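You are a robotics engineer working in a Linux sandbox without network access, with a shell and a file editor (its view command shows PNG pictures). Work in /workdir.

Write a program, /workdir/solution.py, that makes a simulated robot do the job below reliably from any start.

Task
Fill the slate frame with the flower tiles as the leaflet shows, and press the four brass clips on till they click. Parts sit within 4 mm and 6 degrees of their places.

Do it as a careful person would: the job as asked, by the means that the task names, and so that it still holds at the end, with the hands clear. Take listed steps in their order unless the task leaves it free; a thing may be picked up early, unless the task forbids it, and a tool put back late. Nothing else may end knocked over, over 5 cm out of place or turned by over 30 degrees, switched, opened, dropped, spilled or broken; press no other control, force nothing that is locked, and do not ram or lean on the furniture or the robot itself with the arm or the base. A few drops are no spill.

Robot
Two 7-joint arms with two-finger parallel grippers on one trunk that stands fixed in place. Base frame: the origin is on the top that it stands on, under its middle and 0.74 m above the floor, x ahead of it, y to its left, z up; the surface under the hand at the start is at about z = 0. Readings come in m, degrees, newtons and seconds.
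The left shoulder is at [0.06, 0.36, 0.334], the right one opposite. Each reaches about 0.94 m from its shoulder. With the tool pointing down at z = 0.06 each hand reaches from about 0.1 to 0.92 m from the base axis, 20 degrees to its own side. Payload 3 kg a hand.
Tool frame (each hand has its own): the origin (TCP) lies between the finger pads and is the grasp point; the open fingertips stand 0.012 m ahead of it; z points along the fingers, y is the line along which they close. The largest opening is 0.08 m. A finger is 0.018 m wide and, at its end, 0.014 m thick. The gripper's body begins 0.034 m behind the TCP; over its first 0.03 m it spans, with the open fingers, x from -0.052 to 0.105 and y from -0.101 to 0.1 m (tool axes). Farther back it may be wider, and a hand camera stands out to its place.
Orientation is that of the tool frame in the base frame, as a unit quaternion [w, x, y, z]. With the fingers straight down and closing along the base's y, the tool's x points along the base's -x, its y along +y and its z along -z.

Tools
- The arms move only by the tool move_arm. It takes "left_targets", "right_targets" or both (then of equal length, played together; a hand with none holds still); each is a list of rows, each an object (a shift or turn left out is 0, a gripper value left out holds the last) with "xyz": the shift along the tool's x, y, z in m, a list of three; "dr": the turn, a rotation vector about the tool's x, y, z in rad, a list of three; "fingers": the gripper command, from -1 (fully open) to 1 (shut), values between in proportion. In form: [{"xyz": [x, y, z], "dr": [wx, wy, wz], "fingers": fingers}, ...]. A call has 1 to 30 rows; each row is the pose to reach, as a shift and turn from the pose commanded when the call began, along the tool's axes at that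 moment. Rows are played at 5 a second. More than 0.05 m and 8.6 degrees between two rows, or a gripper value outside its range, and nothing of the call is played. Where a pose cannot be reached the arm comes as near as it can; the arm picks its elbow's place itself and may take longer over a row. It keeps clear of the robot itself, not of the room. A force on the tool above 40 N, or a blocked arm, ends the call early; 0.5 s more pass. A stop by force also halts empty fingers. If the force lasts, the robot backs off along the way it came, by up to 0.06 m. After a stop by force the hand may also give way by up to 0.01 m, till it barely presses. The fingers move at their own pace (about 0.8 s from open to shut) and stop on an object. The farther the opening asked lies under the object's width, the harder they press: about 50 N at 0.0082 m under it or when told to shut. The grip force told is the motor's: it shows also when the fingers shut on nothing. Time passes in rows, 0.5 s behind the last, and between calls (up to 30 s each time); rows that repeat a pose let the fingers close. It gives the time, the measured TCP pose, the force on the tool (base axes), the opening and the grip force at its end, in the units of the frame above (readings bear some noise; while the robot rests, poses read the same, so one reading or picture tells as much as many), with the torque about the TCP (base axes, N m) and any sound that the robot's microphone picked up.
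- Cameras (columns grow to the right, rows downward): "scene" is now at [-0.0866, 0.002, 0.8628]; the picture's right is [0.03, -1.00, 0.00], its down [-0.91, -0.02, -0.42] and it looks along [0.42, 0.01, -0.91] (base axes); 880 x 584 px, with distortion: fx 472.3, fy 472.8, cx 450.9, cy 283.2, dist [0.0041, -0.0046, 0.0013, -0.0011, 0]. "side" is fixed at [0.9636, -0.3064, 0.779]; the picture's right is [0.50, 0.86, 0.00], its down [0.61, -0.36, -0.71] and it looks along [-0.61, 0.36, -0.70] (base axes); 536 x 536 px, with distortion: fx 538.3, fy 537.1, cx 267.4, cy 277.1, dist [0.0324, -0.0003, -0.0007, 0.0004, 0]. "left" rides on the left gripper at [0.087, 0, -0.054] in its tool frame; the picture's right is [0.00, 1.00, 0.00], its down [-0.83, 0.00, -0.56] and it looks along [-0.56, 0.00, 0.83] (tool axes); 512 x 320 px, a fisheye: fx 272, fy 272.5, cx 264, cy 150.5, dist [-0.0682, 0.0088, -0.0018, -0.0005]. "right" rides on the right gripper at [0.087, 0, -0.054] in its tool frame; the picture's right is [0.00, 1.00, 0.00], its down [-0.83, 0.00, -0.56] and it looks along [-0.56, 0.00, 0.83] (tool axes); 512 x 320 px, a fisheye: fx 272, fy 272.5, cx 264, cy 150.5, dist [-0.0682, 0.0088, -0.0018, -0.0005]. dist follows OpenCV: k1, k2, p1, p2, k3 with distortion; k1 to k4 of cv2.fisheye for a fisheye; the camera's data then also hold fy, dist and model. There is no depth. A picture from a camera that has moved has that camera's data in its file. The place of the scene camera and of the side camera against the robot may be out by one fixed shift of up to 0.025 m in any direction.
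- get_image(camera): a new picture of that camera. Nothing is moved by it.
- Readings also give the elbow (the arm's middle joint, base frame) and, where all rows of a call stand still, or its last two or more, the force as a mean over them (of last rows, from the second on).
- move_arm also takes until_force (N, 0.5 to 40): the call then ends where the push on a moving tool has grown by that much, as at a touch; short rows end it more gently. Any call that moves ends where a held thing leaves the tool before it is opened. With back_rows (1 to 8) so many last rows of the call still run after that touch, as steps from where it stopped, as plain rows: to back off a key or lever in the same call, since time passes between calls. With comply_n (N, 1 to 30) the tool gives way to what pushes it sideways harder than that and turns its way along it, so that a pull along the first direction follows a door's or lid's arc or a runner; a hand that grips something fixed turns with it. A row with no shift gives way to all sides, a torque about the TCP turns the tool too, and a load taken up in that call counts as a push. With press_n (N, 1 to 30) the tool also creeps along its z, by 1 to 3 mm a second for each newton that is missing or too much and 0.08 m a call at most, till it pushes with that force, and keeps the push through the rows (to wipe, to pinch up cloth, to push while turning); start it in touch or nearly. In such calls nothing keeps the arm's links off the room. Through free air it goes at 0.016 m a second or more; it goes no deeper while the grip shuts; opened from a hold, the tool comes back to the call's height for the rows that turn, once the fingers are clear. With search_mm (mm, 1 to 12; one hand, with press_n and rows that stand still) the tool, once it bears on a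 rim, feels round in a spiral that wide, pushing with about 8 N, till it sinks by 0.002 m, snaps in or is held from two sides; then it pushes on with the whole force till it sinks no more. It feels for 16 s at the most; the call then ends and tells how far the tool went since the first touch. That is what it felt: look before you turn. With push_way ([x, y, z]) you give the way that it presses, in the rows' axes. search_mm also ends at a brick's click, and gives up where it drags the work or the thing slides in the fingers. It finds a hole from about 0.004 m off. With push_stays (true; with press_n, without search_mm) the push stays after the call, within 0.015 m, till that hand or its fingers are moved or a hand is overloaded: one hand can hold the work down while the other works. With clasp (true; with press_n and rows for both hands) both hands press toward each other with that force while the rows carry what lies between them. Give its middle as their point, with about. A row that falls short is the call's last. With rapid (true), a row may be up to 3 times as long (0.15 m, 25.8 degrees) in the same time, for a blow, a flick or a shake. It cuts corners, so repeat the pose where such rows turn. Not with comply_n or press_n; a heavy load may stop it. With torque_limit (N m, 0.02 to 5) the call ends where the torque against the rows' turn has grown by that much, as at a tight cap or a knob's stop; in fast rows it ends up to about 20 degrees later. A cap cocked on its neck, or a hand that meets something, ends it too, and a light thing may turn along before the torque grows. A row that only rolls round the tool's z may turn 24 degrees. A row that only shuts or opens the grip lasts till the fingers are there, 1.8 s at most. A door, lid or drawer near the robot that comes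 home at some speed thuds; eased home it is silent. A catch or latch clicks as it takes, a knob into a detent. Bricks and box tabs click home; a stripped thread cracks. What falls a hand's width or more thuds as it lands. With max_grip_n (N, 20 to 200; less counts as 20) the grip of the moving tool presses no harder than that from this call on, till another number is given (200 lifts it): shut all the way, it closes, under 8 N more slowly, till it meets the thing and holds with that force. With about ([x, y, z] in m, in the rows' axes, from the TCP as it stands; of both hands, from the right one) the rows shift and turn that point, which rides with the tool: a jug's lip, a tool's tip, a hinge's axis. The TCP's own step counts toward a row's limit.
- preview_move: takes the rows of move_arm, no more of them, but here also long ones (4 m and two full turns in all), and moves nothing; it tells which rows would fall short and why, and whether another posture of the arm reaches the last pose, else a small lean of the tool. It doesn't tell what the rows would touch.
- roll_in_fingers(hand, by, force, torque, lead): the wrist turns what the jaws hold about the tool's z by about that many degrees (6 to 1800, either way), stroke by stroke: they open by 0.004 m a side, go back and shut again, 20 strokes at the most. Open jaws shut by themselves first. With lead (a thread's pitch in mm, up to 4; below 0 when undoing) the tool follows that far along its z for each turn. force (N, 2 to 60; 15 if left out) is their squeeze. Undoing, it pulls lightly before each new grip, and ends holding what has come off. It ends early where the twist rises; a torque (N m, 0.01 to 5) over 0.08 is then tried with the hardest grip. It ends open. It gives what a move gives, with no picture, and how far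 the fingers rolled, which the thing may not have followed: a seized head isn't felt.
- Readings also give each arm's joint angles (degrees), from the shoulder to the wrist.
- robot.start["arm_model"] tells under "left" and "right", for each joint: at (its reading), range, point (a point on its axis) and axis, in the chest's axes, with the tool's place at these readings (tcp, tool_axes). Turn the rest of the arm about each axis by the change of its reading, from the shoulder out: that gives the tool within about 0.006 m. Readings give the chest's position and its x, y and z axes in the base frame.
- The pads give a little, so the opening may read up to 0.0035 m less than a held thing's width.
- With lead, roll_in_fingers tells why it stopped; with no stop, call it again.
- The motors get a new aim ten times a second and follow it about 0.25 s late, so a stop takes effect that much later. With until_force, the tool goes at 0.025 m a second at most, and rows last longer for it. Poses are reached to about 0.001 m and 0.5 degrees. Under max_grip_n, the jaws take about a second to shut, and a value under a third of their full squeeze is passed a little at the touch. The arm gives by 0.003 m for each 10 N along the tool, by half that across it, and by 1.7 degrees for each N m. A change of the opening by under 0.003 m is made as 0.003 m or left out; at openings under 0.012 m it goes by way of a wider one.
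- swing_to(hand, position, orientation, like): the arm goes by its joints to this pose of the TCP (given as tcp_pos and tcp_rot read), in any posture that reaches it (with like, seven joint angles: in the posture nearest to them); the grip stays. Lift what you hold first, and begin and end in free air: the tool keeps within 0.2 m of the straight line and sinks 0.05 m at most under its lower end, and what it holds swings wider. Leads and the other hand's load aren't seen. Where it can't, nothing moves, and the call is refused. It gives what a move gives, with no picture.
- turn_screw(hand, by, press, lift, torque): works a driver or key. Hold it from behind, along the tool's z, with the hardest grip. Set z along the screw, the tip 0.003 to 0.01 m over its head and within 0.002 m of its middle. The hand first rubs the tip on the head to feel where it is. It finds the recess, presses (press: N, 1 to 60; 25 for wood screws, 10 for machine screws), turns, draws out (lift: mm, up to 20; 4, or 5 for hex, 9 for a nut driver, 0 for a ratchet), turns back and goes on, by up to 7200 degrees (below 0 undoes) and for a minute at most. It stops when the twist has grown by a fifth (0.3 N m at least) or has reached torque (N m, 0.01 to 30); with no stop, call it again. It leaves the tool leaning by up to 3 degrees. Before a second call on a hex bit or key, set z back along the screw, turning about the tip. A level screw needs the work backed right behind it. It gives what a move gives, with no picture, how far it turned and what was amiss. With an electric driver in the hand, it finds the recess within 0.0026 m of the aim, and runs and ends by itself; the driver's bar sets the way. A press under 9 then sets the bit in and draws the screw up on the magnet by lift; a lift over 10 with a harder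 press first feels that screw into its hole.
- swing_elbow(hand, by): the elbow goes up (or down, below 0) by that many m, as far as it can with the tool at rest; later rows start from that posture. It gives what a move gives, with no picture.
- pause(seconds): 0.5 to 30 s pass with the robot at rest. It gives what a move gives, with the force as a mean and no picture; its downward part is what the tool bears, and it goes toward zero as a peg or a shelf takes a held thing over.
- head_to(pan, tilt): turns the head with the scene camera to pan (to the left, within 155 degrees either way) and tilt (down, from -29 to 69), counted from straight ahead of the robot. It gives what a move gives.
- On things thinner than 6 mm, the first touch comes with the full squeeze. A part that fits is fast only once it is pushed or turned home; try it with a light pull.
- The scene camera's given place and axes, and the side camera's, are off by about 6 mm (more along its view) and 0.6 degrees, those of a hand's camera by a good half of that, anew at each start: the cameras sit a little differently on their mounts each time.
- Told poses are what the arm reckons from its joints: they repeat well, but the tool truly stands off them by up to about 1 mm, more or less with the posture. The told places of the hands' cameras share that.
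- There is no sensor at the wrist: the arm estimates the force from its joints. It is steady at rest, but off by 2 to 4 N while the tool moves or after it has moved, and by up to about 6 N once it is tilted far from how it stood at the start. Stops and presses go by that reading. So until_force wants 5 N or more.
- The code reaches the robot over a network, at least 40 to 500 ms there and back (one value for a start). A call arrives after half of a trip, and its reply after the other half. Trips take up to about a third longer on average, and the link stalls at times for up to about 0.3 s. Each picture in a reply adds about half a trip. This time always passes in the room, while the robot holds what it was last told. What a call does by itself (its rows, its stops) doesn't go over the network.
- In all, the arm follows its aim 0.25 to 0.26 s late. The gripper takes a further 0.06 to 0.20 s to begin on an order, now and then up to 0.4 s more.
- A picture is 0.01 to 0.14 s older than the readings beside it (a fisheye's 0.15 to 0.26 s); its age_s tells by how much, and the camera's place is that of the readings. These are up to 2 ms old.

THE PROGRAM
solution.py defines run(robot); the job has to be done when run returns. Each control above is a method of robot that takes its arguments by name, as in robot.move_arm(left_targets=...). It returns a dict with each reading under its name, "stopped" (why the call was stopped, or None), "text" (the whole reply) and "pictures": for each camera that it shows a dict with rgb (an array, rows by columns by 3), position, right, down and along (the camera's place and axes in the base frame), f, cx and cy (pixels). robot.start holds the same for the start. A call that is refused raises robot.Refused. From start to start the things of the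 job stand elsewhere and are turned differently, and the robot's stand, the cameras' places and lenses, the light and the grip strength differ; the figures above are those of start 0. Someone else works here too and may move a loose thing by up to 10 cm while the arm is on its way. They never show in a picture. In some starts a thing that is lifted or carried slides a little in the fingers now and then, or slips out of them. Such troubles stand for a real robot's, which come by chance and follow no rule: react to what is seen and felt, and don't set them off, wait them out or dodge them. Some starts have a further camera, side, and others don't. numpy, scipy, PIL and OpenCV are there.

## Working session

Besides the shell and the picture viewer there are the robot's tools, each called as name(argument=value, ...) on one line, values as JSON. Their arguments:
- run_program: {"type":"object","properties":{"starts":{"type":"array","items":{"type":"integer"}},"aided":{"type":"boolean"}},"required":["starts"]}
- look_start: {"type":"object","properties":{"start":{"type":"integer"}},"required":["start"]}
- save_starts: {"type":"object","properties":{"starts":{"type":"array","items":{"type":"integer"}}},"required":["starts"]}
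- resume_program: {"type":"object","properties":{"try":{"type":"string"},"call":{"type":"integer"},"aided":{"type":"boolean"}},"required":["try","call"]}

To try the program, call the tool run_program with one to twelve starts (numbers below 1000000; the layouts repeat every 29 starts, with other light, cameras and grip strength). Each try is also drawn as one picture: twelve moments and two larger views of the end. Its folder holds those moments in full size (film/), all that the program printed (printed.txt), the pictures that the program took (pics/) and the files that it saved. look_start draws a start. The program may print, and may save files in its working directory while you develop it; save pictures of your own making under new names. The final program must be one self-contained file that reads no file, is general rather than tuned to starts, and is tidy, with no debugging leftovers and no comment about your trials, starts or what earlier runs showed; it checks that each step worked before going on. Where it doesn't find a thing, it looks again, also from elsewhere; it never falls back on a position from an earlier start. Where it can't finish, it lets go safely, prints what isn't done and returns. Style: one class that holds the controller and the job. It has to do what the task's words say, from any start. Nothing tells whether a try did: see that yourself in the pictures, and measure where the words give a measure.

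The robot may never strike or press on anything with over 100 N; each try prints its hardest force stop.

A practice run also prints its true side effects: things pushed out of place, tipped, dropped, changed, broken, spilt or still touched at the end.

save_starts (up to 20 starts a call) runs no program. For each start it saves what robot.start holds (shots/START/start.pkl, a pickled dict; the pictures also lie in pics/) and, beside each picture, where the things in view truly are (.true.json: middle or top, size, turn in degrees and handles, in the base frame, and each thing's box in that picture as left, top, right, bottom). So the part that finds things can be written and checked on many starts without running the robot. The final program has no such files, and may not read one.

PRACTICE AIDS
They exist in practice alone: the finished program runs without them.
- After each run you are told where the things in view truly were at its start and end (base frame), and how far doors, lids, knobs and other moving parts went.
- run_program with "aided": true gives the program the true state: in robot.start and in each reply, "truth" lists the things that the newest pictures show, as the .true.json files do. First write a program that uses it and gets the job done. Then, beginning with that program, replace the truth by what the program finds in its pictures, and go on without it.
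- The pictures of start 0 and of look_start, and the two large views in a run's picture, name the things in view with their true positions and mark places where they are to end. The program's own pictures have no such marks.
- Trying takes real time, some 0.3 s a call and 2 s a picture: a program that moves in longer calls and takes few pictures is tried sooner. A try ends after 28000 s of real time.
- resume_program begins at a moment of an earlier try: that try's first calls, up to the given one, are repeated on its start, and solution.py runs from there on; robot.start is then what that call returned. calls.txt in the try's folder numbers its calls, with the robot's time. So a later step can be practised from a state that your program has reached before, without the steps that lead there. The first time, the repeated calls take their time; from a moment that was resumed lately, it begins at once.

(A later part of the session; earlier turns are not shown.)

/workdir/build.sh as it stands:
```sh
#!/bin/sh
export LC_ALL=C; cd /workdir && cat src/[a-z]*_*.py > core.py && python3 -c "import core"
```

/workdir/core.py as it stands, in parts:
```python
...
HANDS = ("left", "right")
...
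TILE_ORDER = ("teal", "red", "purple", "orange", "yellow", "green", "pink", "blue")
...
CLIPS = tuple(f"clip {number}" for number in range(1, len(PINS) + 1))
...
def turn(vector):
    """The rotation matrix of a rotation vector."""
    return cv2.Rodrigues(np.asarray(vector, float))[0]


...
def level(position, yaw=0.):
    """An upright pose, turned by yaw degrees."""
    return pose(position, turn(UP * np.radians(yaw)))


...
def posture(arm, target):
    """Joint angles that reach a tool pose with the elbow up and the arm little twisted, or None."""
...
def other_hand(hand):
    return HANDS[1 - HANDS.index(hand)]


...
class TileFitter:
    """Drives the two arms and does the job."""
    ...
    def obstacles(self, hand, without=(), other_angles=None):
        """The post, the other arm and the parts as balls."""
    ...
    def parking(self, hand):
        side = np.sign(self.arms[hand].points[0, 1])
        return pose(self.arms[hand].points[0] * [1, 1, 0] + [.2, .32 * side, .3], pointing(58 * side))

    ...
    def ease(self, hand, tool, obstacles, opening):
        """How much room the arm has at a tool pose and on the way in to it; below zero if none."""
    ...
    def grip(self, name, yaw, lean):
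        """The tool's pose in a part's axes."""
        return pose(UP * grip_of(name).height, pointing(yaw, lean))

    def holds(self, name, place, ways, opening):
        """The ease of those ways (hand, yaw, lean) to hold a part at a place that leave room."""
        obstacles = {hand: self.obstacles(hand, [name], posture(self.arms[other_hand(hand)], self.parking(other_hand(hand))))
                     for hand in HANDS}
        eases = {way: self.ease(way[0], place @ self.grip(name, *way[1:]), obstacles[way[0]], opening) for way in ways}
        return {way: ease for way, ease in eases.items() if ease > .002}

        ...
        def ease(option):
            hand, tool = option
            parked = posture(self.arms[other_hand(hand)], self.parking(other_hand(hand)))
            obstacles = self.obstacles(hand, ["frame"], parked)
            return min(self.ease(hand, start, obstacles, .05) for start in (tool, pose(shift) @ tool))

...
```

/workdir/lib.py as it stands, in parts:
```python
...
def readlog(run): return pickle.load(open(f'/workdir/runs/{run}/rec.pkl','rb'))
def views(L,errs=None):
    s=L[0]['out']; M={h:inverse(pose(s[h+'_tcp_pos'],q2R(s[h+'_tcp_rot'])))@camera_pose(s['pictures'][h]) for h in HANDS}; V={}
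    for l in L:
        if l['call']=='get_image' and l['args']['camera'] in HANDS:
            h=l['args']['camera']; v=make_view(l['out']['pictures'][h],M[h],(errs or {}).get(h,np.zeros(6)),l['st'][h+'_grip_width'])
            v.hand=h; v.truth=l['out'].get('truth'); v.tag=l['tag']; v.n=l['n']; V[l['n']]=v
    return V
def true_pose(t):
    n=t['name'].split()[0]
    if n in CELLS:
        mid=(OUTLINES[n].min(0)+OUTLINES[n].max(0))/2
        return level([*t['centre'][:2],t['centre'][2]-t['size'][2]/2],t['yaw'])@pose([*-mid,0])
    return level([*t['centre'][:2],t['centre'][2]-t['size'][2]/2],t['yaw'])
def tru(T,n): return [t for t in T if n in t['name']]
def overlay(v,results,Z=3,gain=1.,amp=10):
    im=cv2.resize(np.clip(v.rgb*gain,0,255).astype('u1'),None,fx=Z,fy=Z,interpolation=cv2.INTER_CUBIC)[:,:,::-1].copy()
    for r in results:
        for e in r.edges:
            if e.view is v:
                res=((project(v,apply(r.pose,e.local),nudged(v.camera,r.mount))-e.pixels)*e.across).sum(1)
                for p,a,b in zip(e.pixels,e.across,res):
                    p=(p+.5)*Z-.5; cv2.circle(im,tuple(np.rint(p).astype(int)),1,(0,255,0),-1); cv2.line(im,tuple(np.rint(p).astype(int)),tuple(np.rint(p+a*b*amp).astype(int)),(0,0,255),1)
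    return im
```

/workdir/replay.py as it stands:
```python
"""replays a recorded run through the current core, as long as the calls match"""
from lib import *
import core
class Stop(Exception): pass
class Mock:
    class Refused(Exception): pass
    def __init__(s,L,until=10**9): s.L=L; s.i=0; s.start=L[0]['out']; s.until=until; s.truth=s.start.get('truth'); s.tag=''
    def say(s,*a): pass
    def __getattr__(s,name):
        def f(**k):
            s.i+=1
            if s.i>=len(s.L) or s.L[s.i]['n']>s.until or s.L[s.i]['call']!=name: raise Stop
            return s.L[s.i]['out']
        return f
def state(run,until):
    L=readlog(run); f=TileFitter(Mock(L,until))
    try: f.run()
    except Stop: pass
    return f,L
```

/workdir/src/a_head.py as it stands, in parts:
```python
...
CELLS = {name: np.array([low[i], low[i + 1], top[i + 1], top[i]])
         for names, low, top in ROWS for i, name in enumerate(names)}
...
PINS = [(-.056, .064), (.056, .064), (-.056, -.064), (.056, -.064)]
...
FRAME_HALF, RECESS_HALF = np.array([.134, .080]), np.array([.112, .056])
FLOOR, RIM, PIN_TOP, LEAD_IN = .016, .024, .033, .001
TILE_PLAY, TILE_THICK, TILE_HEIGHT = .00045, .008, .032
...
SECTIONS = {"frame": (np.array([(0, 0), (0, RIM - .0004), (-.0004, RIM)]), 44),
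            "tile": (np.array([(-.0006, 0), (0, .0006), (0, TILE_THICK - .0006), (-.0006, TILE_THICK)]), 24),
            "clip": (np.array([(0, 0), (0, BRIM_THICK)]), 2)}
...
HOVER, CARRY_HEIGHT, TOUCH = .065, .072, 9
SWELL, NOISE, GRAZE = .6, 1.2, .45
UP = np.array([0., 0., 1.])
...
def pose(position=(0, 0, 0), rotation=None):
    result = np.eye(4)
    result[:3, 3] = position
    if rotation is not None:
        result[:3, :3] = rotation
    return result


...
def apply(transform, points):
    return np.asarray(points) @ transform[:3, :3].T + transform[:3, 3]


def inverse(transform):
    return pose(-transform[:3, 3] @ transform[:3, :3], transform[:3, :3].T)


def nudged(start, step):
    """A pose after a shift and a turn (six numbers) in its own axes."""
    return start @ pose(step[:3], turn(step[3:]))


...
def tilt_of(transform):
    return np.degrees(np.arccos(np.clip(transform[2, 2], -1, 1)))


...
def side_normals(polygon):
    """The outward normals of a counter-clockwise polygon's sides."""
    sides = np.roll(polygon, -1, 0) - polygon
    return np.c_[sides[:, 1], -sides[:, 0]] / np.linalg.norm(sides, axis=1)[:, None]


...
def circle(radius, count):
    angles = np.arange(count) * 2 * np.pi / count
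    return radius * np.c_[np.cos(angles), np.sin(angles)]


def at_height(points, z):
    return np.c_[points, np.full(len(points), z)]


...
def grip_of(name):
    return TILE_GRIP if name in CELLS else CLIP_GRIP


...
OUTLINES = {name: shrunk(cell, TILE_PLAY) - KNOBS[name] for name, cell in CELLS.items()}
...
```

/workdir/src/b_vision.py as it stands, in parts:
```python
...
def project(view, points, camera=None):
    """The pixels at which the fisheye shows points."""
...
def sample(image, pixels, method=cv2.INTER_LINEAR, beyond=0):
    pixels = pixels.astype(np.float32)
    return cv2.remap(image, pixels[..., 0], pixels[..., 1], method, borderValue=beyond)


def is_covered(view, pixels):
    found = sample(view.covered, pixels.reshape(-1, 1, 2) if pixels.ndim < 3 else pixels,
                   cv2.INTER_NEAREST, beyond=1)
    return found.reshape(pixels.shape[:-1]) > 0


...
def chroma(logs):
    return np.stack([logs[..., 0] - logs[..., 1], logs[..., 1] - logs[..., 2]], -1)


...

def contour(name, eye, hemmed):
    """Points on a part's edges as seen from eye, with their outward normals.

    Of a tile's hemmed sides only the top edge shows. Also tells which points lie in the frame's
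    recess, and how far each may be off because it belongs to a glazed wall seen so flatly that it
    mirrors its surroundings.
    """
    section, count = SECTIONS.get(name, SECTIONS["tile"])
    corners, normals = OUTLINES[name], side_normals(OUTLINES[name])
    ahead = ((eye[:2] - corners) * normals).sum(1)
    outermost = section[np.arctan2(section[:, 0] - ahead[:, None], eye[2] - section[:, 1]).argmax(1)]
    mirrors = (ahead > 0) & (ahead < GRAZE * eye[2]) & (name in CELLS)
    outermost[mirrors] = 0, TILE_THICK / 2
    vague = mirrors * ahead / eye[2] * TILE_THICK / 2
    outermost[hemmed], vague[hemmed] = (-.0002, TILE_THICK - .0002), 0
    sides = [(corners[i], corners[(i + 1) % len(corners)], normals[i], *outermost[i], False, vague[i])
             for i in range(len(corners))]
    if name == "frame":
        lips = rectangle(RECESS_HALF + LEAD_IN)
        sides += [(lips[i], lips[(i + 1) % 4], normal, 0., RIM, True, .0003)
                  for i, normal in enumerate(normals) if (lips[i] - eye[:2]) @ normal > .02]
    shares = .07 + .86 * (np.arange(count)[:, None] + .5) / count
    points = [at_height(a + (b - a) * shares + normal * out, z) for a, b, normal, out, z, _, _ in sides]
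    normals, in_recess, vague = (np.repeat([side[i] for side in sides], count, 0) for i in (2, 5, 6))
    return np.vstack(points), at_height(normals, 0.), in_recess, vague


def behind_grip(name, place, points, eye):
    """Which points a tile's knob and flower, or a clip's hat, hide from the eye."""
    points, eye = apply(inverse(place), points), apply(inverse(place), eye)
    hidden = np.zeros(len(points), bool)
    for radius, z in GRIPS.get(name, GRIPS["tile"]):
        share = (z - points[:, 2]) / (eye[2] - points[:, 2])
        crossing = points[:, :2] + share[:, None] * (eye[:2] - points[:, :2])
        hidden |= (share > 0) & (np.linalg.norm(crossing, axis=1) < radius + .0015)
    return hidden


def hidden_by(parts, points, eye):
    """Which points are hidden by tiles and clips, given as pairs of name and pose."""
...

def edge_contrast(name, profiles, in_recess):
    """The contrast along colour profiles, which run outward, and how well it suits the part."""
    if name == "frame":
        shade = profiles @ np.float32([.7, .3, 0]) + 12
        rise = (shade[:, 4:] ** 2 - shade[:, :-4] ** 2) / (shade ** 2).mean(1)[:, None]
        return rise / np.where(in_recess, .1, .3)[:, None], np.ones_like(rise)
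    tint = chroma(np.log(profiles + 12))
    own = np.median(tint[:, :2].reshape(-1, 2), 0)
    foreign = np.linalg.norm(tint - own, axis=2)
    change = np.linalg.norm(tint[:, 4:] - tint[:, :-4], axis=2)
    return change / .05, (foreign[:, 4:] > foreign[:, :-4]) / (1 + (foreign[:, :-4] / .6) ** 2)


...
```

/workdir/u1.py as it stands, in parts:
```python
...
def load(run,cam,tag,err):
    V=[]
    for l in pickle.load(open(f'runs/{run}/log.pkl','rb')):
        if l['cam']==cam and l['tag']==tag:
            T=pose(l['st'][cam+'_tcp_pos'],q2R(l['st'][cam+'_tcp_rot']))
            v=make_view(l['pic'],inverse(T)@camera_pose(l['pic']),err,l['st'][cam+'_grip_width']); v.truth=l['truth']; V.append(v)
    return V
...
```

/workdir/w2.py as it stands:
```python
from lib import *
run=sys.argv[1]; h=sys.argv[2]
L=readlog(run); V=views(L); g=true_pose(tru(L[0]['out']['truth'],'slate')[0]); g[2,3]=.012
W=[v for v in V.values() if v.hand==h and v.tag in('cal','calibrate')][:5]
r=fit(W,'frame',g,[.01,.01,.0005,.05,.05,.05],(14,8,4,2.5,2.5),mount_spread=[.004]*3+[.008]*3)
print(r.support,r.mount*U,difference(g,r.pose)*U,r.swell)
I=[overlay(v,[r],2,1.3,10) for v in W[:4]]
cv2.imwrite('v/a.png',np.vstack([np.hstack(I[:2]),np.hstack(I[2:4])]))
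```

View /workdir/v/a.png

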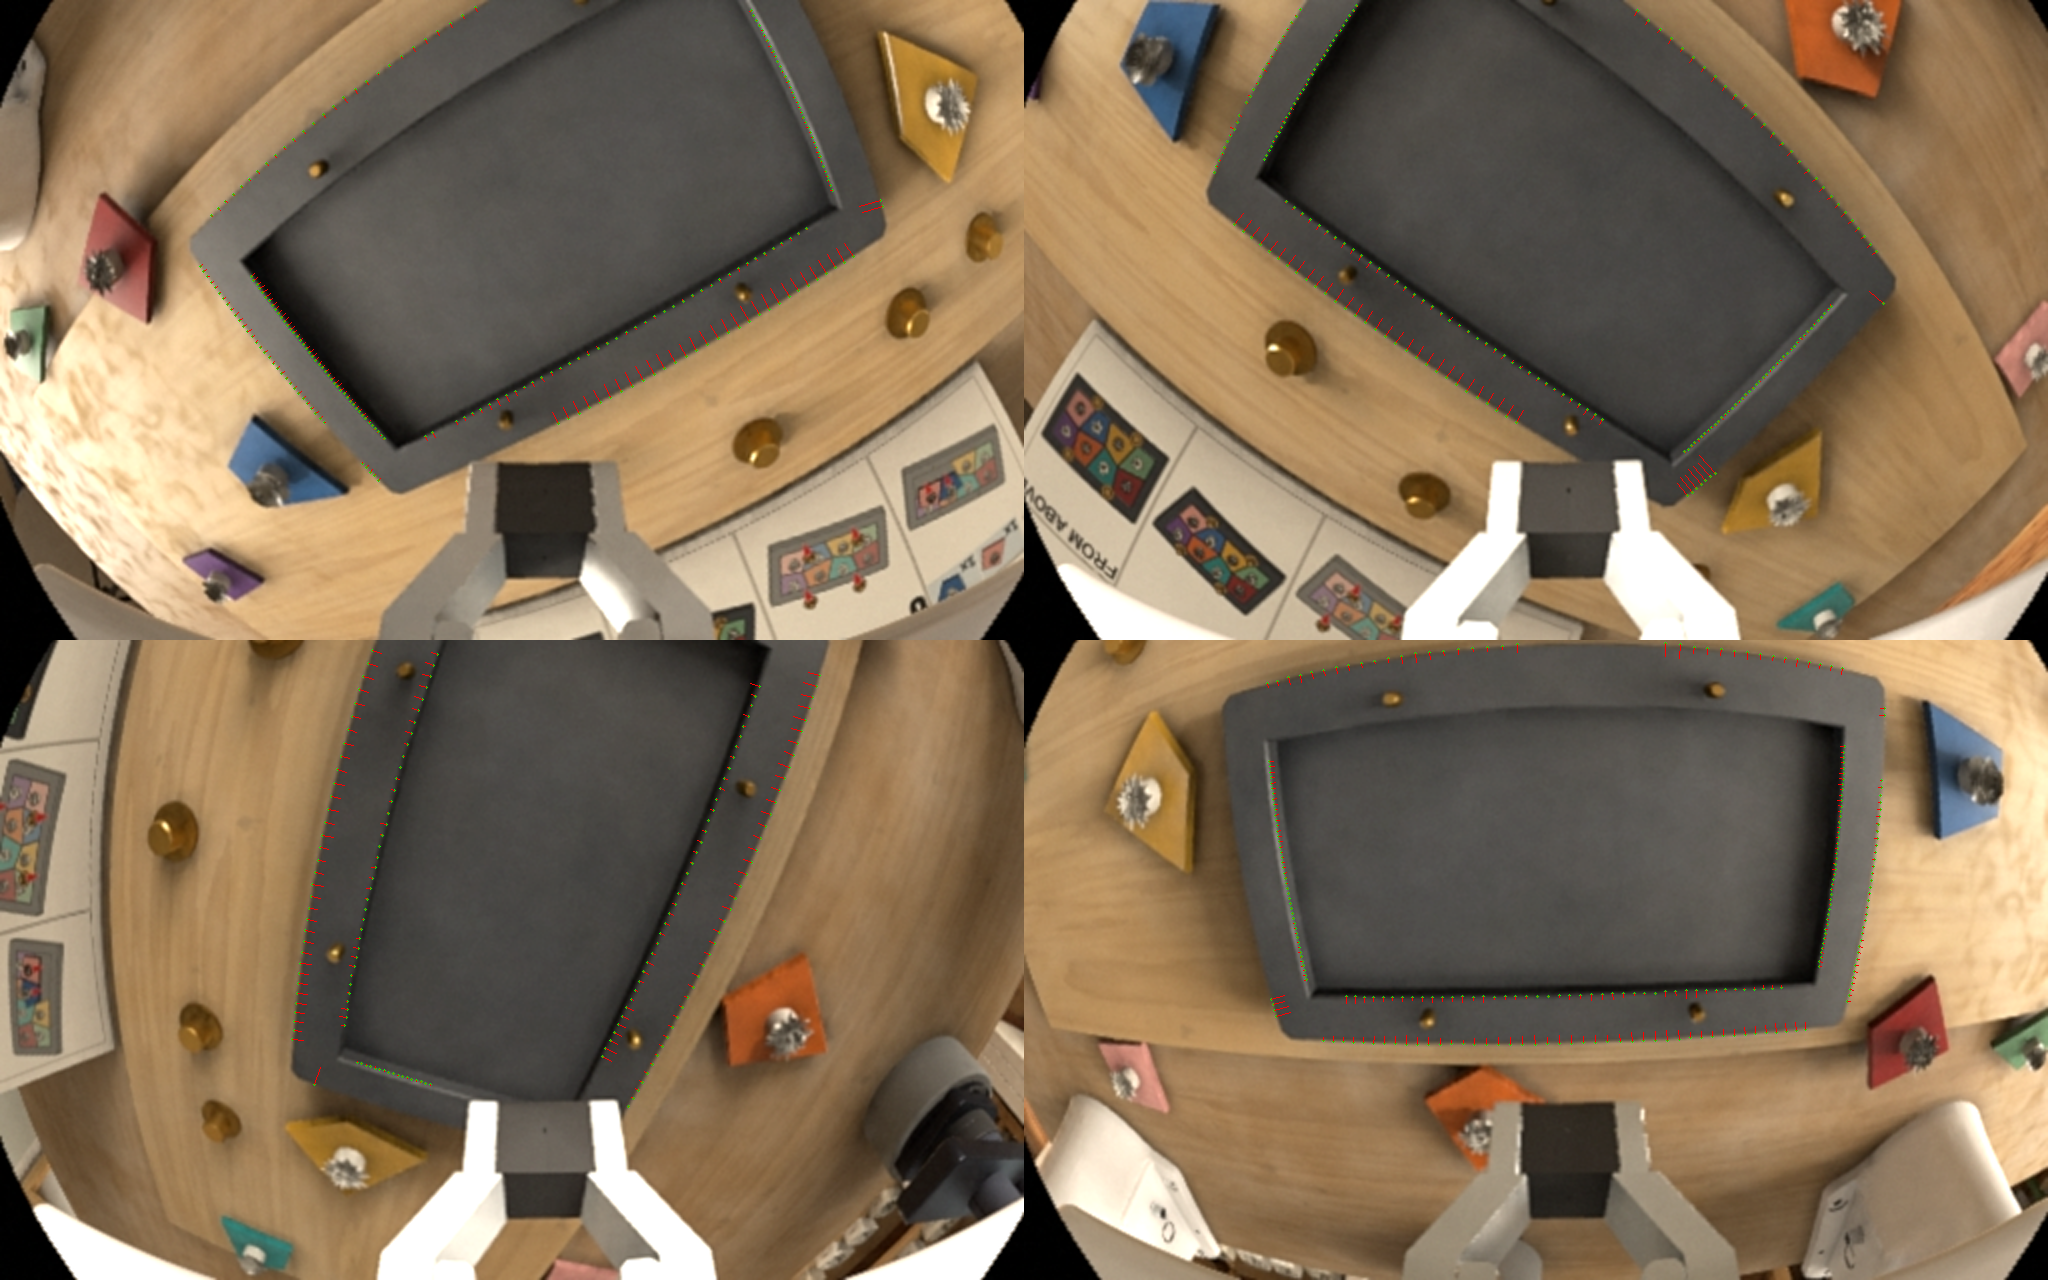

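```bash
cd /workdir && cp core.py core_016.py && python3 - <<'E'
p='src/b_vision.py'; s=open(p).read()
a=s.index('def contour('); b=s.index('def behind_grip')
s=s[:a]+'''def prism_contour(corners, section, count, eye, glazed=False, hemmed=()):
    """Points on an upright prism's outline as seen from eye, their outward normals, and their doubt.

    Of hemmed sides only the top edge shows. A glazed wall that is seen flatly mirrors its
    surroundings, so that the edge may show anywhere on it.
    """
    normals = side_normals(corners)
    ahead = ((eye[:2] - corners) * normals).sum(1)
    outermost = section[np.arctan2(section[:, 0] - ahead[:, None], eye[2] - section[:, 1]).argmax(1)]
    mirrors = (ahead > 0) & (ahead < GRAZE * eye[2]) & glazed
    outermost[mirrors] = 0, TILE_THICK / 2
    vague = mirrors * ahead / eye[2] * TILE_THICK / 2
    outermost[list(hemmed)], vague[list(hemmed)] = (-.0002, TILE_THICK - .0002), 0
    shares = .07 + .86 * (np.arange(count)[:, None] + .5) / count
    points = [at_height(a + (b - a) * shares + normal * out, z)
              for a, b, normal, (out, z) in zip(corners, np.roll(corners, -1, 0), normals, outermost)]
    return np.vstack(points), at_height(np.repeat(normals, count, 0), 0.), np.repeat(vague, count)


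def contour(name, eye, hemmed):
    """Like prism_contour for a whole part; also tells which points belong to the frame's pins."""
    prisms = [prism_contour(OUTLINES[name], *SECTIONS.get(name, SECTIONS["tile"]), eye, name in CELLS, hemmed)]
    if name == "frame":
        prisms += [prism_contour(circle(PIN_RADIUS, 12) + pin, *SECTIONS["pin"], eye) for pin in PINS]
    points, normals, vague = (np.concatenate(column) for column in zip(*prisms))
    return points, normals, vague, np.arange(len(points)) >= len(prisms[0][0])


'''+s[b:]
a=s.index('def edge_contrast'); 
s=s[:a]+'''def frame_contrast(profiles, on_pin):
    """The contrast along colour profiles that run from the slate to wood, or from a pin to the slate."""
    red, green, blue = np.moveaxis((profiles + 12) ** 2, 2, 0)
    bright = red + green
    slate = np.median(np.where(on_pin, bright[:, -1] / blue[:, -1], bright[:, 0] / blue[:, 0]))
    warmth = bright - .9 * slate * blue
    return (warmth[:, 4:] - warmth[:, :-4]) / bright.mean(1)[:, None] / np.where(on_pin, -.15, .12)[:, None]


def part_contrast(profiles):
    """The contrast along colour profiles that run out of a part, and how well it suits the part's edge.

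    Inside an edge lies the part's own colour, and outside that colour doesn't come back, as it
    does behind a glint.
    """
    tint = chroma(np.log(profiles + 12))
    foreign = np.linalg.norm(tint - np.median(tint[:, :2].reshape(-1, 2), 0), axis=2)
    beyond = np.minimum.accumulate(foreign[:, ::-1], 1)[:, ::-1]
    inner, outer = foreign[:, :-4], foreign[:, 4:]
    suits = (outer > inner) / (1 + (inner / .6) ** 2) * ((beyond[:, 4:] + .02) / (outer + .02)) ** 2
    return np.linalg.norm(tint[:, 4:] - tint[:, :-4], axis=2) / .05, suits


def find_edges(view, name, place, camera, reach, others, hemmed):
    """Where the picture shows the part's edges, within reach (pixels) of where they're expected."""
    eye = camera[:3, 3]
    local, normals, vague, on_pin = contour(name, apply(inverse(place), eye), hemmed)
    points = apply(place, local)
    pixels = project(view, points, camera)
    seen = ~(is_covered(view, pixels) | behind_grip(name, place, points, eye)
             | hidden_by(others, points, eye) | (on_pin & (reach > 5)))
    if not seen.any():
        return None
    along = project(view, apply(place, local + 1e-4 * np.cross(UP, normals)), camera) - pixels
    along /= np.linalg.norm(along, axis=1)[:, None]
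    across = np.c_[-along[:, 1], along[:, 0]]
    offsets = np.arange(-reach - 2, reach + 2.1, .5)
    lines = pixels[seen, None] + offsets[:, None] * across[seen, None]
    profiles = np.maximum(sum(sample(view.rgb, lines + shift * along[seen, None], cv2.INTER_CUBIC)
                              for shift in (-1, 0, 1)) / 3, 0)
    if name == "frame":
        contrast = frame_contrast(profiles, on_pin[seen])
        suits = np.ones_like(contrast)
    else:
        contrast, suits = part_contrast(profiles)
    before, peak, after, offsets = contrast[:, :-2], contrast[:, 1:-1], contrast[:, 2:], offsets[3:-3]
    score = ((peak > 1) & (peak >= before) & (peak >= after)) * peak * suits[:, 1:-1] * np.exp(-.5 * (offsets / reach) ** 2)
    shifts = offsets + .25 * (before - after) / np.minimum(before - 2 * peak + after, -1e-6)
    shift, sharp = shifts[np.arange(len(score)), score.argmax(1)], score.max(1) > 0
    found = np.flatnonzero(seen)[sharp]
    vague = vague[found] * view.focal[0] / np.linalg.norm(points[found] - eye, axis=1)
    return SimpleNamespace(view=view, expected=(seen & ~on_pin).sum(), local=local[found], across=across[found],
                           on_pin=on_pin[found], noise=np.hypot(1, 3 * vague),
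                           pixels=pixels[found] + shift[sharp, None] * across[found])


def fit(views, name, guess, spread, reaches=(6, 3, 2, 2), others=(), hemmed=(), pivot=None, mount_spread=(0,) * 6):
    """The pose that lays a part's edges on those in the pictures.

    It may differ from the guess by about spread: shifts and turns in the axes of the pivot, or in
    the part's own. Fitted along are the swell of outlines by blur, the arm's small error in each of
    several views, and with a mount_spread the camera's place on the hand. The result also tells
    which share of the expected edge points was met (support), and how uncertain the pose is (doubt).
    """
    spread = np.r_[spread, mount_spread, SWELL, SWELL * (name == "frame"),
                   np.full(3 * len(views), ARM_ERROR * (len(views) > 1))]
    free = np.flatnonzero(spread)
    step, doubt, support, edges = np.zeros(len(spread)), spread.copy(), 0., {}
    pivot = guess if pivot is None else pivot
    offset = inverse(pivot) @ guess

    def posed(trial):
        return nudged(pivot, trial[:6]) @ offset

    def camera(trial, i):
        return pose(trial[14 + 3 * i:17 + 3 * i]) @ nudged(views[i].camera, trial[6:12])

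    def misfit(trial):
        place = posed(trial)
        return np.concatenate([
            (((project(e.view, apply(place, e.local), camera(trial, i)) - e.pixels) * e.across).sum(1)
             + trial[12 + e.on_pin]) / e.noise for i, e in edges.items()])

    for reach in reaches:
        edges = {i: find_edges(view, name, posed(step), camera(step, i), reach, others, hemmed)
                 for i, view in enumerate(views)}
        edges = {i: e for i, e in edges.items() if e}
        if sum(len(e.local) for e in edges.values()) < 6:
            support = 0.
            break
        for _ in range(4):
            errors = misfit(step)
            slopes = np.array([misfit(step + 1e-3 * unit) - errors for unit in np.diag(spread)[free]]).T / 1e-3
            weights = 1 / (1 + (errors / max(.6, reach / 5)) ** 2) / NOISE ** 2
            normal = slopes.T @ (slopes * weights[:, None]) + np.eye(len(free))
            step[free] -= spread[free] * np.linalg.solve(
                normal, slopes.T @ (weights * errors) + step[free] / spread[free])
        met = (np.abs(misfit(step)) < 1.2) & ~np.concatenate([e.on_pin for e in edges.values()])
        support = met.sum() / max(sum(e.expected for e in edges.values()), 1)
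        doubt[free] = spread[free] * np.sqrt(np.diag(np.linalg.inv(normal)))
    return SimpleNamespace(pose=posed(step), mount=step[6:12], support=support, doubt=doubt[:6],
                           edges=edges, step=step)
'''
open(p,'w').write(s)
p='src/a_head.py'; s=open(p).read()
s=s.replace('FLOOR, RIM, PIN_TOP, LEAD_IN = .016, .024, .033, .001','FLOOR, RIM, PIN_TOP, PIN_RADIUS = .016, .024, .033, .003')
s=s.replace('''            "tile": (np.array([(-.0006''','''            "pin": (np.array([(0, RIM), (0, PIN_TOP - .001), (-.001, PIN_TOP)]), 1),
            "tile": (np.array([(-.0006''')
s=s.replace('SWELL, NOISE, GRAZE = .6, 1.2, .45','SWELL, NOISE, GRAZE, ARM_ERROR = .6, 1.2, .45, .0004')
open(p,'w').write(s)
p='lib.py'; s=open(p).read()
s=s.replace('for e in r.edges:','for i,e in r.edges.items():').replace('nudged(v.camera,r.mount))-e.pixels','pose(r.step[14+3*i:17+3*i])@nudged(v.camera,r.mount))-e.pixels')
open(p,'w').write(s)
E
./build.sh; sed -i 's/r.swell/r.step[12:14],r.step[14:]*1e3/' w2.py; for r in 013_start1 013_start4 013_start24 013_start2; do for h in left right; do python3 w2.py $r $h; done; done; python3 w2.py 016_start2 left; python3 w2.py 016_start2 right
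```

```text
1.0 [-3.39  0.7  -0.5   0.13  0.24  0.15] [-0.55 -0.93 -0.01 -0.08  0.71 -0.12] [ 0.25 -0.96] [ 0.03 -0.06 -0.13  0.15 -0.   -0.03 -0.14  0.21  0.11 -0.04 -0.15  0.06]
1.0 [1.58 1.36 0.45 0.02 0.28 0.1 ] [-0.05 -0.16 -0.   -0.11  0.64 -0.26] [ 0.09 -1.11] [-0.09  0.01 -0.14  0.14  0.08  0.1  -0.05 -0.09  0.04]
1.0 [-0.37  1.09 -3.25  0.18 -0.08 -0.04] [ 0.04  0.63 -0.05 -0.03  0.08 -0.18] [ 0.29 -1.12] [ 0.01 -0.02  0.    0.03  0.05 -0.15 -0.07 -0.02  0.05  0.03 -0.02  0.13]
1.0 [1.72 1.4  0.87 0.05 0.12 0.03] [-0.17  0.04  0.    0.03  0.1   0.15] [ 0.46 -0.87] [ 0.06 -0.24 -0.11 -0.25  0.11 -0.08  0.03  0.14  0.2   0.16 -0.02 -0.01]
1.0 [ 0.93  1.91  0.47 -0.29  0.04 -0.01] [-0.88  1.96 -0.01  7.33 -0.36 -0.51] [ 0.72 -0.61] [-0.15  0.03 -0.    0.07 -0.13  0.02  0.08 -0.02  0.01 -0.01  0.12 -0.02]
0.9973890339425587 [-1.41 -0.07  3.44 -0.04 -0.09 -0.03] [ 0.84  1.99  0.05  7.61 -0.35 -0.44] [ 0.28 -0.99] [ 0.27  0.07 -0.12 -0.28 -0.36 -0.16  0.01  0.29  0.26]
1.0 [ 0.02  1.02 -2.23 -0.32 -0.25 -0.12] [ 0.48  0.   -0.04 -0.02  0.27 -0.14] [ 0.31 -0.96] [-0.06  0.12 -0.06  0.03 -0.15 -0.01 -0.05  0.06 -0.11  0.08 -0.03  0.2 ]
1.0 [-2.36  1.02  1.99  0.17 -0.15 -0.04] [ 0.1   0.67  0.02  0.05  0.04 -0.12] [ 0.42 -0.88] [ 0.05  0.05  0.   -0.19 -0.29 -0.24  0.05  0.46  0.11  0.09 -0.22  0.11]
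1.0 [-0.29  0.86 -2.99 -0.39 -0.22 -0.1 ] [ 0.65 -0.11 -0.05 -0.02  0.16 -0.18] [ 0.63 -0.65] [-0.14 -0.07 -0.12  0.04  0.03 -0.19 -0.06 -0.06 -0.04  0.11 -0.15  0.23  0.05  0.24  0.15]
1.0 [-2.44  0.86  1.81  0.14 -0.11 -0.02] [-0.08  0.82  0.02 -0.    0.04 -0.14] [ 0.51 -0.83] [-0.08 -0.07 -0.12  0.03 -0.01 -0.08 -0.03  0.15  0.02  0.04 -0.14  0.19  0.04  0.07 -0.03]Traceback (most recent call last):
  File "/workdir/w2.py", line 8, in <module>
    cv2.imwrite('v/a.png',np.vstack([np.hstack(I[:2]),np.hstack(I[2:4])]))
                          ~~~~~~~~~^^^^^^^^^^^^^^^^^^^^^^^^^^^^^^^^^^^^^^
    return _nx.concatenate(arrs, 0, dtype=dtype, casting=casting)
           ~~~~~~~~~~~~~~~^^^^^^^^^^^^^^^^^^^^^^^^^^^^^^^^^^^^^^^
ValueError: all the input array dimensions except for the concatenation axis must match exactly, but along dimension 1, the array at index 0 has size 2048 and the array at index 1 has size 1024
Traceback (most recent call last):
  File "/workdir/w2.py", line 8, in <module>
    cv2.imwrite('v/a.png',np.vstack([np.hstack(I[:2]),np.hstack(I[2:4])]))
                          ~~~~~~~~~^^^^^^^^^^^^^^^^^^^^^^^^^^^^^^^^^^^^^^
ValueError: all the input array dimensions except for the concatenation axis must match exactly, but along dimension 1, the array at index 0 has size 2048 and the array at index 1 has size 1024
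```

View /workdir/v/a.png

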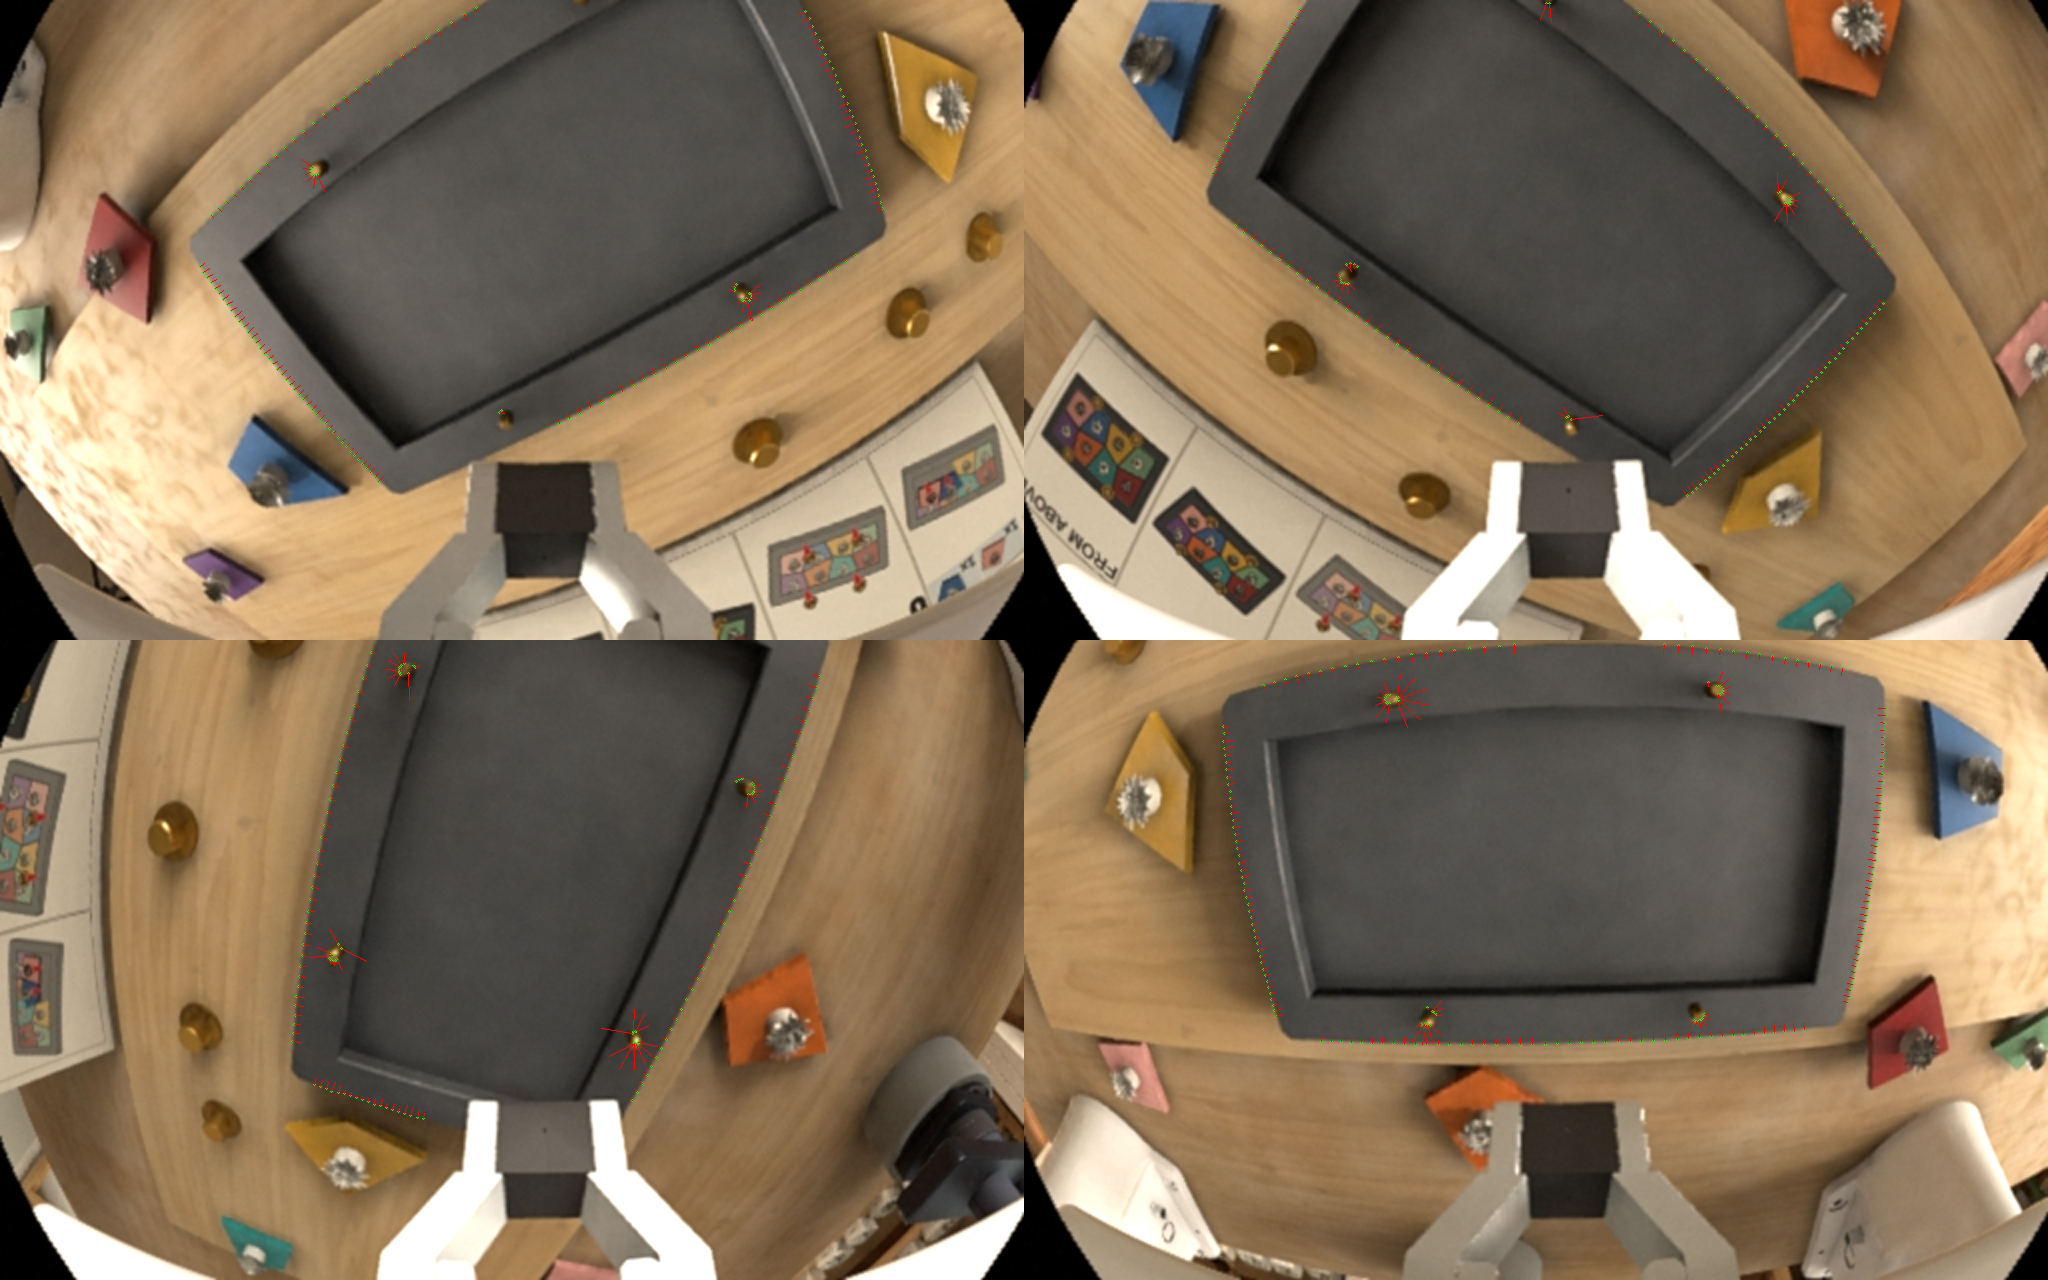

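```bash
cd /workdir && cat > w3.py <<'E'
from lib import *
import core
def variant(p):
    def fc(profiles,on_pin):
        red, green, blue = np.moveaxis((profiles + 12) ** 2, 2, 0)
        bright = red + green
        slate = np.median(np.where(on_pin, bright[:, -1] / blue[:, -1], bright[:, 0] / blue[:, 0]))
        warmth = bright - .9 * slate * blue
        w=np.where(on_pin[:,None],-warmth/bright**p/bright.mean(1)[:,None]**(1-p),warmth/bright.mean(1)[:,None])
        return (w[:, 4:] - w[:, :-4]) / .12
    return fc
D=[]
for run in ('013_start1','013_start4','016_start2','013_start24'):
    L=readlog(run); V=views(L); g=true_pose(tru(L[0]['out']['truth'],'slate')[0]); g[2,3]=.012
    for h in HANDS: D.append(([v for v in V.values() if v.hand==h and v.tag in('cal','calibrate','frame')],g))
for p in (0,.5,.8,1):
    core.frame_contrast=variant(p); B=[]; S=[]; W=[]
    for Vs,g in D:
        r=fit(Vs,'frame',g,[.01,.01,.0005,.05,.05,.05],(14,8,4,2.5,2.5),mount_spread=[.004]*3+[.008]*3)
        for i,e in r.edges.items():
            v=e.view; res=((project(v,apply(r.pose,e.local),pose(r.step[14+3*i:17+3*i])@nudged(v.camera,r.mount))-e.pixels)*e.across).sum(1)+r.step[13]
            for pin in PINS:
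                m=e.on_pin&(np.linalg.norm(e.local[:,:2]-pin,axis=1)<.01)
                if m.sum()>8: B.append(np.linalg.lstsq(e.across[m],res[m],rcond=None)[0]); S+=list(res[m])
        W.append(r.step[13])
    B=np.array(B); print(p,len(B),'bias',B.mean(0),'sd',B.std(0),'res',np.std(S),'swell',np.mean(W))
E
python3 w3.py; cat > w4.py <<'E'
import sys,importlib.util,pickle
from lib import *
from replay import Mock
L=readlog('016_start2'); f=TileFitter(Mock(L)); f.leaflet=level((.554,0,0))
f.parts={'frame':level((.32,-.07,.012),-90),'green':pose((.18,-.429,.006),turn([0,-.26,0])@turn([0,0,.8]))}
for h in HANDS:
    O=f.obstacles(h,['green'],posture(f.arms[other_hand(h)],f.parking(other_hand(h))))
    for lean in (-36,-24,-12,0,12,24,36,45,55,62):
        print(h[0],'%3d'%lean,' '.join('%3d'%max(-99,1e3*f.ease(h,f.parts['green']@f.grip('green',y-46,lean),O,.044)) for y in range(0,360,15)))
E
python3 w4.py
```

```text
0 133 bias [0.07 0.39] sd [0.5  0.51] res 0.9967818518702556 swell -0.8882570381455912
0.5 174 bias [0.09 0.09] sd [0.41 0.36] res 0.6474490224674634 swell -0.7480484865231591
0.8 177 bias [ 0.05 -0.03] sd [0.24 0.28] res 0.4004156208745837 swell -0.46344277319358806
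1 176 bias [ 0.05 -0.09] sd [0.28 0.3 ] res 0.447027053034925 swell -0.28416116588142953
l -36 -99 -99 -99 -99 -99 -99 -99 -99 -99 -99 -99 -99 -99 -22 -46 -60 -70 -73 -81 -90 -99 -99 -99 -99
l -24 -99 -99 -99 -99 -99 -99 -99 -99 -99 -99 -99 -99 -99 -38 -56 -68 -70 -73 -81 -93 -99 -99 -99 -99
l -12 -99 -99 -99 -99 -99 -99 -99 -99 -99 -99 -99 -99 -60 -58 -67 -70 -69 -73 -81 -90 -95 -95 -98 -99
l   0 -91 -91 -99 -99 -99 -91 -91 -91 -91 -91 -91 -91 -91 -91 -91 -91 -91 -91 -91 -91 -91 -91 -91 -91
l  12 -76 -80 -77 -99 -99 -73 -80 -88 -95 -95 -98 -99 -99 -99 -99 -99 -99 -99 -99 -99 -99 -99 -99 -99
l  24 -99 -80 -79 -99 -99 -73 -81 -93 -99 -99 -99 -99 -99 -99 -99 -99 -99 -99 -99 -99 -99 -99 -99 -99
l  36 -99 -71 -77 -73 -99 -99 -81 -82 -99 -99 -99 -99 -99 -99 -99 -99 -99 -99 -99 -99 -99 -99 -99 -99
l  45 -99 -57 -75 -73 -74 -99 -81 -90 -92 -99 -99 -99 -99 -99 -99 -99 -99 -99 -99 -99 -99 -99 -99 -99
l  55 -99 -44 -68 -70 -74 -99 -81 -90 -89 -99 -99 -99 -99 -99 -99 -99 -99 -99 -99 -99 -99 -99 -99 -99
l  62 -99 -31 -57 -70 -74 -99 -99 -99 -99 -99 -99 -99 -99 -99 -99 -99 -99 -99 -99 -99 -99 -99 -99 -99
r -36 -99 -99 -99 -99 -99 -99 -99 -99 -99 -99 -99 -99 -99 -99 -99 -99 -99 -99 -99 -99 -99 -99 -99 -99
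r -24 -99 -99 -99 -99 -99 -99 -99 -99 -99 -99 -99 -99 -99 -99 -99 -99 -99 -99 -99 -99 -99 -99 -99 -99
r -12 -99 -99 -99 -99 -99 -99 -99 -99 -99 -99 -99 -99 -99 -99 -99 -99 -99 -99 -99 -99 -99 -99 -99 -99
r   0 -99 -99 -99 -99 -99 -99 -99 -99 -99 -99 -99 -99 -99 -99 -99 -99 -99 -99 -99 -99 -99 -99 -99 -99
r  12 -99 -99 -99 -99 -99 -99 -99 -99 -99 -99 -99 -99 -99 -99 -99 -99 -99 -99 -99 -99 -99 -99 -99 -99
r  24 -99 -99 -99 -99 -99 -99 -99 -99 -99 -99 -99 -99 -99 -99 -99 -99 -99 -99 -99 -99 -99 -99 -99 -99
r  36 -99 -99 -99 -99 -99 -99 -99 -99 -99 -99 -99 -99 -99 -99 -99 -99 -99 -99 -99 -99 -99 -99 -99 -99
r  45 -99 -99 -99 -99 -99 -99 -99 -99 -99 -99 -99 -99 -99 -99 -99 -99 -99 -99 -99 -99 -99 -99 -99 -99
r  55 -99 -99 -99 -99 -99 -99 -99 -99 -99 -99 -99 -99 -99 -99 -99 -99 -99 -46 -31 -26 -20 -13  -5 -99
r  62   2 -11 -99 -99 -99 -99 -99 -99 -99 -99 -99 -99 -99 -99 -99 -51 -50 -40 -37 -33 -27 -20 -12  -5
```

```bash
cd /workdir && python3 - <<'E'
p='src/b_vision.py'; s=open(p).read()
s=s.replace('''    warmth = bright - .9 * slate * blue
    return (warmth[:, 4:] - warmth[:, :-4]) / bright.mean(1)[:, None] / np.where(on_pin, -.15, .12)[:, None]
''','''    warmth = (bright - .9 * slate * blue) / bright.mean(1)[:, None]
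    warmth[on_pin] *= -(bright.mean(1)[:, None] / bright)[on_pin] ** .8
    return (warmth[:, 4:] - warmth[:, :-4]) / .12
''')
open(p,'w').write(s)
E
./build.sh; cat > w5.py <<'E'
import json,glob
from lib import *
from replay import Mock
def layout(s):
    T={}
    for fn in glob.glob(f'shots/{s}/pics/*.true.json'):
        for t in json.load(open(fn))['things']:
            k=t['name']+str(t['centre']); T.setdefault(k,t)
    T=list(T.values()); st=pickle.load(open(f'shots/{s}/start.pkl','rb')); f=TileFitter(Mock([dict(out=st)]))
    lf=tru(T,'leaflet')[0]; f.leaflet=level((lf['centre'][0]-.0965,0,0)); k=0
    for t in T:
        n=t['name'].split()[0]; p=true_pose(t)
        if n in CELLS:
            if t['tilt']>3:
                side=abs(t['centre'][1]-lf['centre'][1])>.40 and t['centre'][0]>.24
                ax=np.array([-np.sign(t['centre'][1]),0,0]) if side else np.array([0,-1.,0]); c=np.array(t['centre'])
                p=pose(c)@pose(rotation=turn(ax*np.radians(t['tilt'])))@pose(-c)@p
            else: p[2,3]=round(p[2,3]/.012)*.012
            f.parts[n]=p
        elif n=='slate': p[2,3]=.012; f.parts['frame']=p
        elif n=='brass': k+=1; f.parts[f'clip {k}']=p
    return f
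if __name__=='__main__':
  for s in range(29):
    f=layout(s); out=[]
    for n in [*TILE_ORDER,*CLIPS]:
        if n not in f.parts: out.append(n+' unseen'); continue
        p=f.parts[n]; best=(-1,)
        for leans in ((0,),(12,-12),(24,-24),(36,),(45,),(55,),(62,),(70,)):
            e=f.holds(n,p,product(HANDS,range(0,360,15),leans),grip_of(n).approach)
            if e: w=max(e,key=e.get); best=max(best,(e[w],w))
            if best[0]>.006: break
        if best[0]<.006 or abs(best[1][2])>24: out.append('%s (%.0f,%.0f) t%.0f r%.0f: %s'%(n,p[0,3]*1e3,p[1,3]*1e3,tilt_of(p),1e3*np.hypot(p[0,3]-.06,abs(p[1,3])-.36),'NONE' if best[0]<0 else '%.0f %s%d'%(best[0]*1e3,best[1][0][0],best[1][2])))
    if out: print(s,'; '.join(out),flush=True)
E
python3 w5.py
```

```text
Traceback (most recent call last):
  File "/workdir/w5.py", line 25, in <module>
    f=layout(s); out=[]
  File "/workdir/w5.py", line 12, in layout
    n=t['name'].split()[0]; p=true_pose(t)
                              ~~~~~~~~~^^^
  File "/workdir/lib.py", line 19, in true_pose
    return level([*t['centre'][:2],t['centre'][2]-t['size'][2]/2],t['yaw'])
                                                  ~^^^^^^^^
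KeyError: 'size'
```

```bash
cd /workdir && sed -i "s/    for t in T:\n/XX/; s/        n=t\['name'\].split()\[0\]; p=true_pose(t)/        if 'size' not in t: continue\n        n=t['name'].split()[0]; p=true_pose(t)/" w5.py && time python3 w5.py
```

```text
1 red (200,-358) t15 r140: 4 r62
2 green (185,-429) t15 r142: NONE
4 green (222,-427) t0 r175: 9 r45
6 green (182,-511) t14 r195: 6 r55
7 orange (225,342) t0 r166: 6 l45
8 red (194,-367) t13 r134: NONE
9 green (188,-449) t17 r156: NONE
10 red (191,-311) t13 r140: NONE; green (226,-445) t0 r187: 11 r45
11 green (224,-392) t0 r167: 8 r45
12 green (243,-450) t0 r204: 12 l36
14 green (217,-510) t0 r217: 10 r36
16 red (167,-226) t0 r172: 5 l24
17 red (202,-290) t16 r158: NONE
18 red (192,-320) t12 r138: NONE
19 green (206,-461) t14 r178: 6 r55
20 green (204,-357) t18 r144: 5 l62
22 red (202,-417) t15 r153: 5 r62; green (202,-535) t15 r225: 8 r45
23 orange (175,264) t0 r150: 5 r-12
24 green (182,-392) t11 r126: NONE
27 red (202,-369) t15 r142: NONE; green (200,-493) t18 r193: 6 r55
28 red (203,-281) t17 r163: 3 l45; green (233,-453) t0 r196: 11 l36; pink (197,293) t13 r152: NONE
real	1m32.059s
user	1m28.513s
sys	0m0.208s
```

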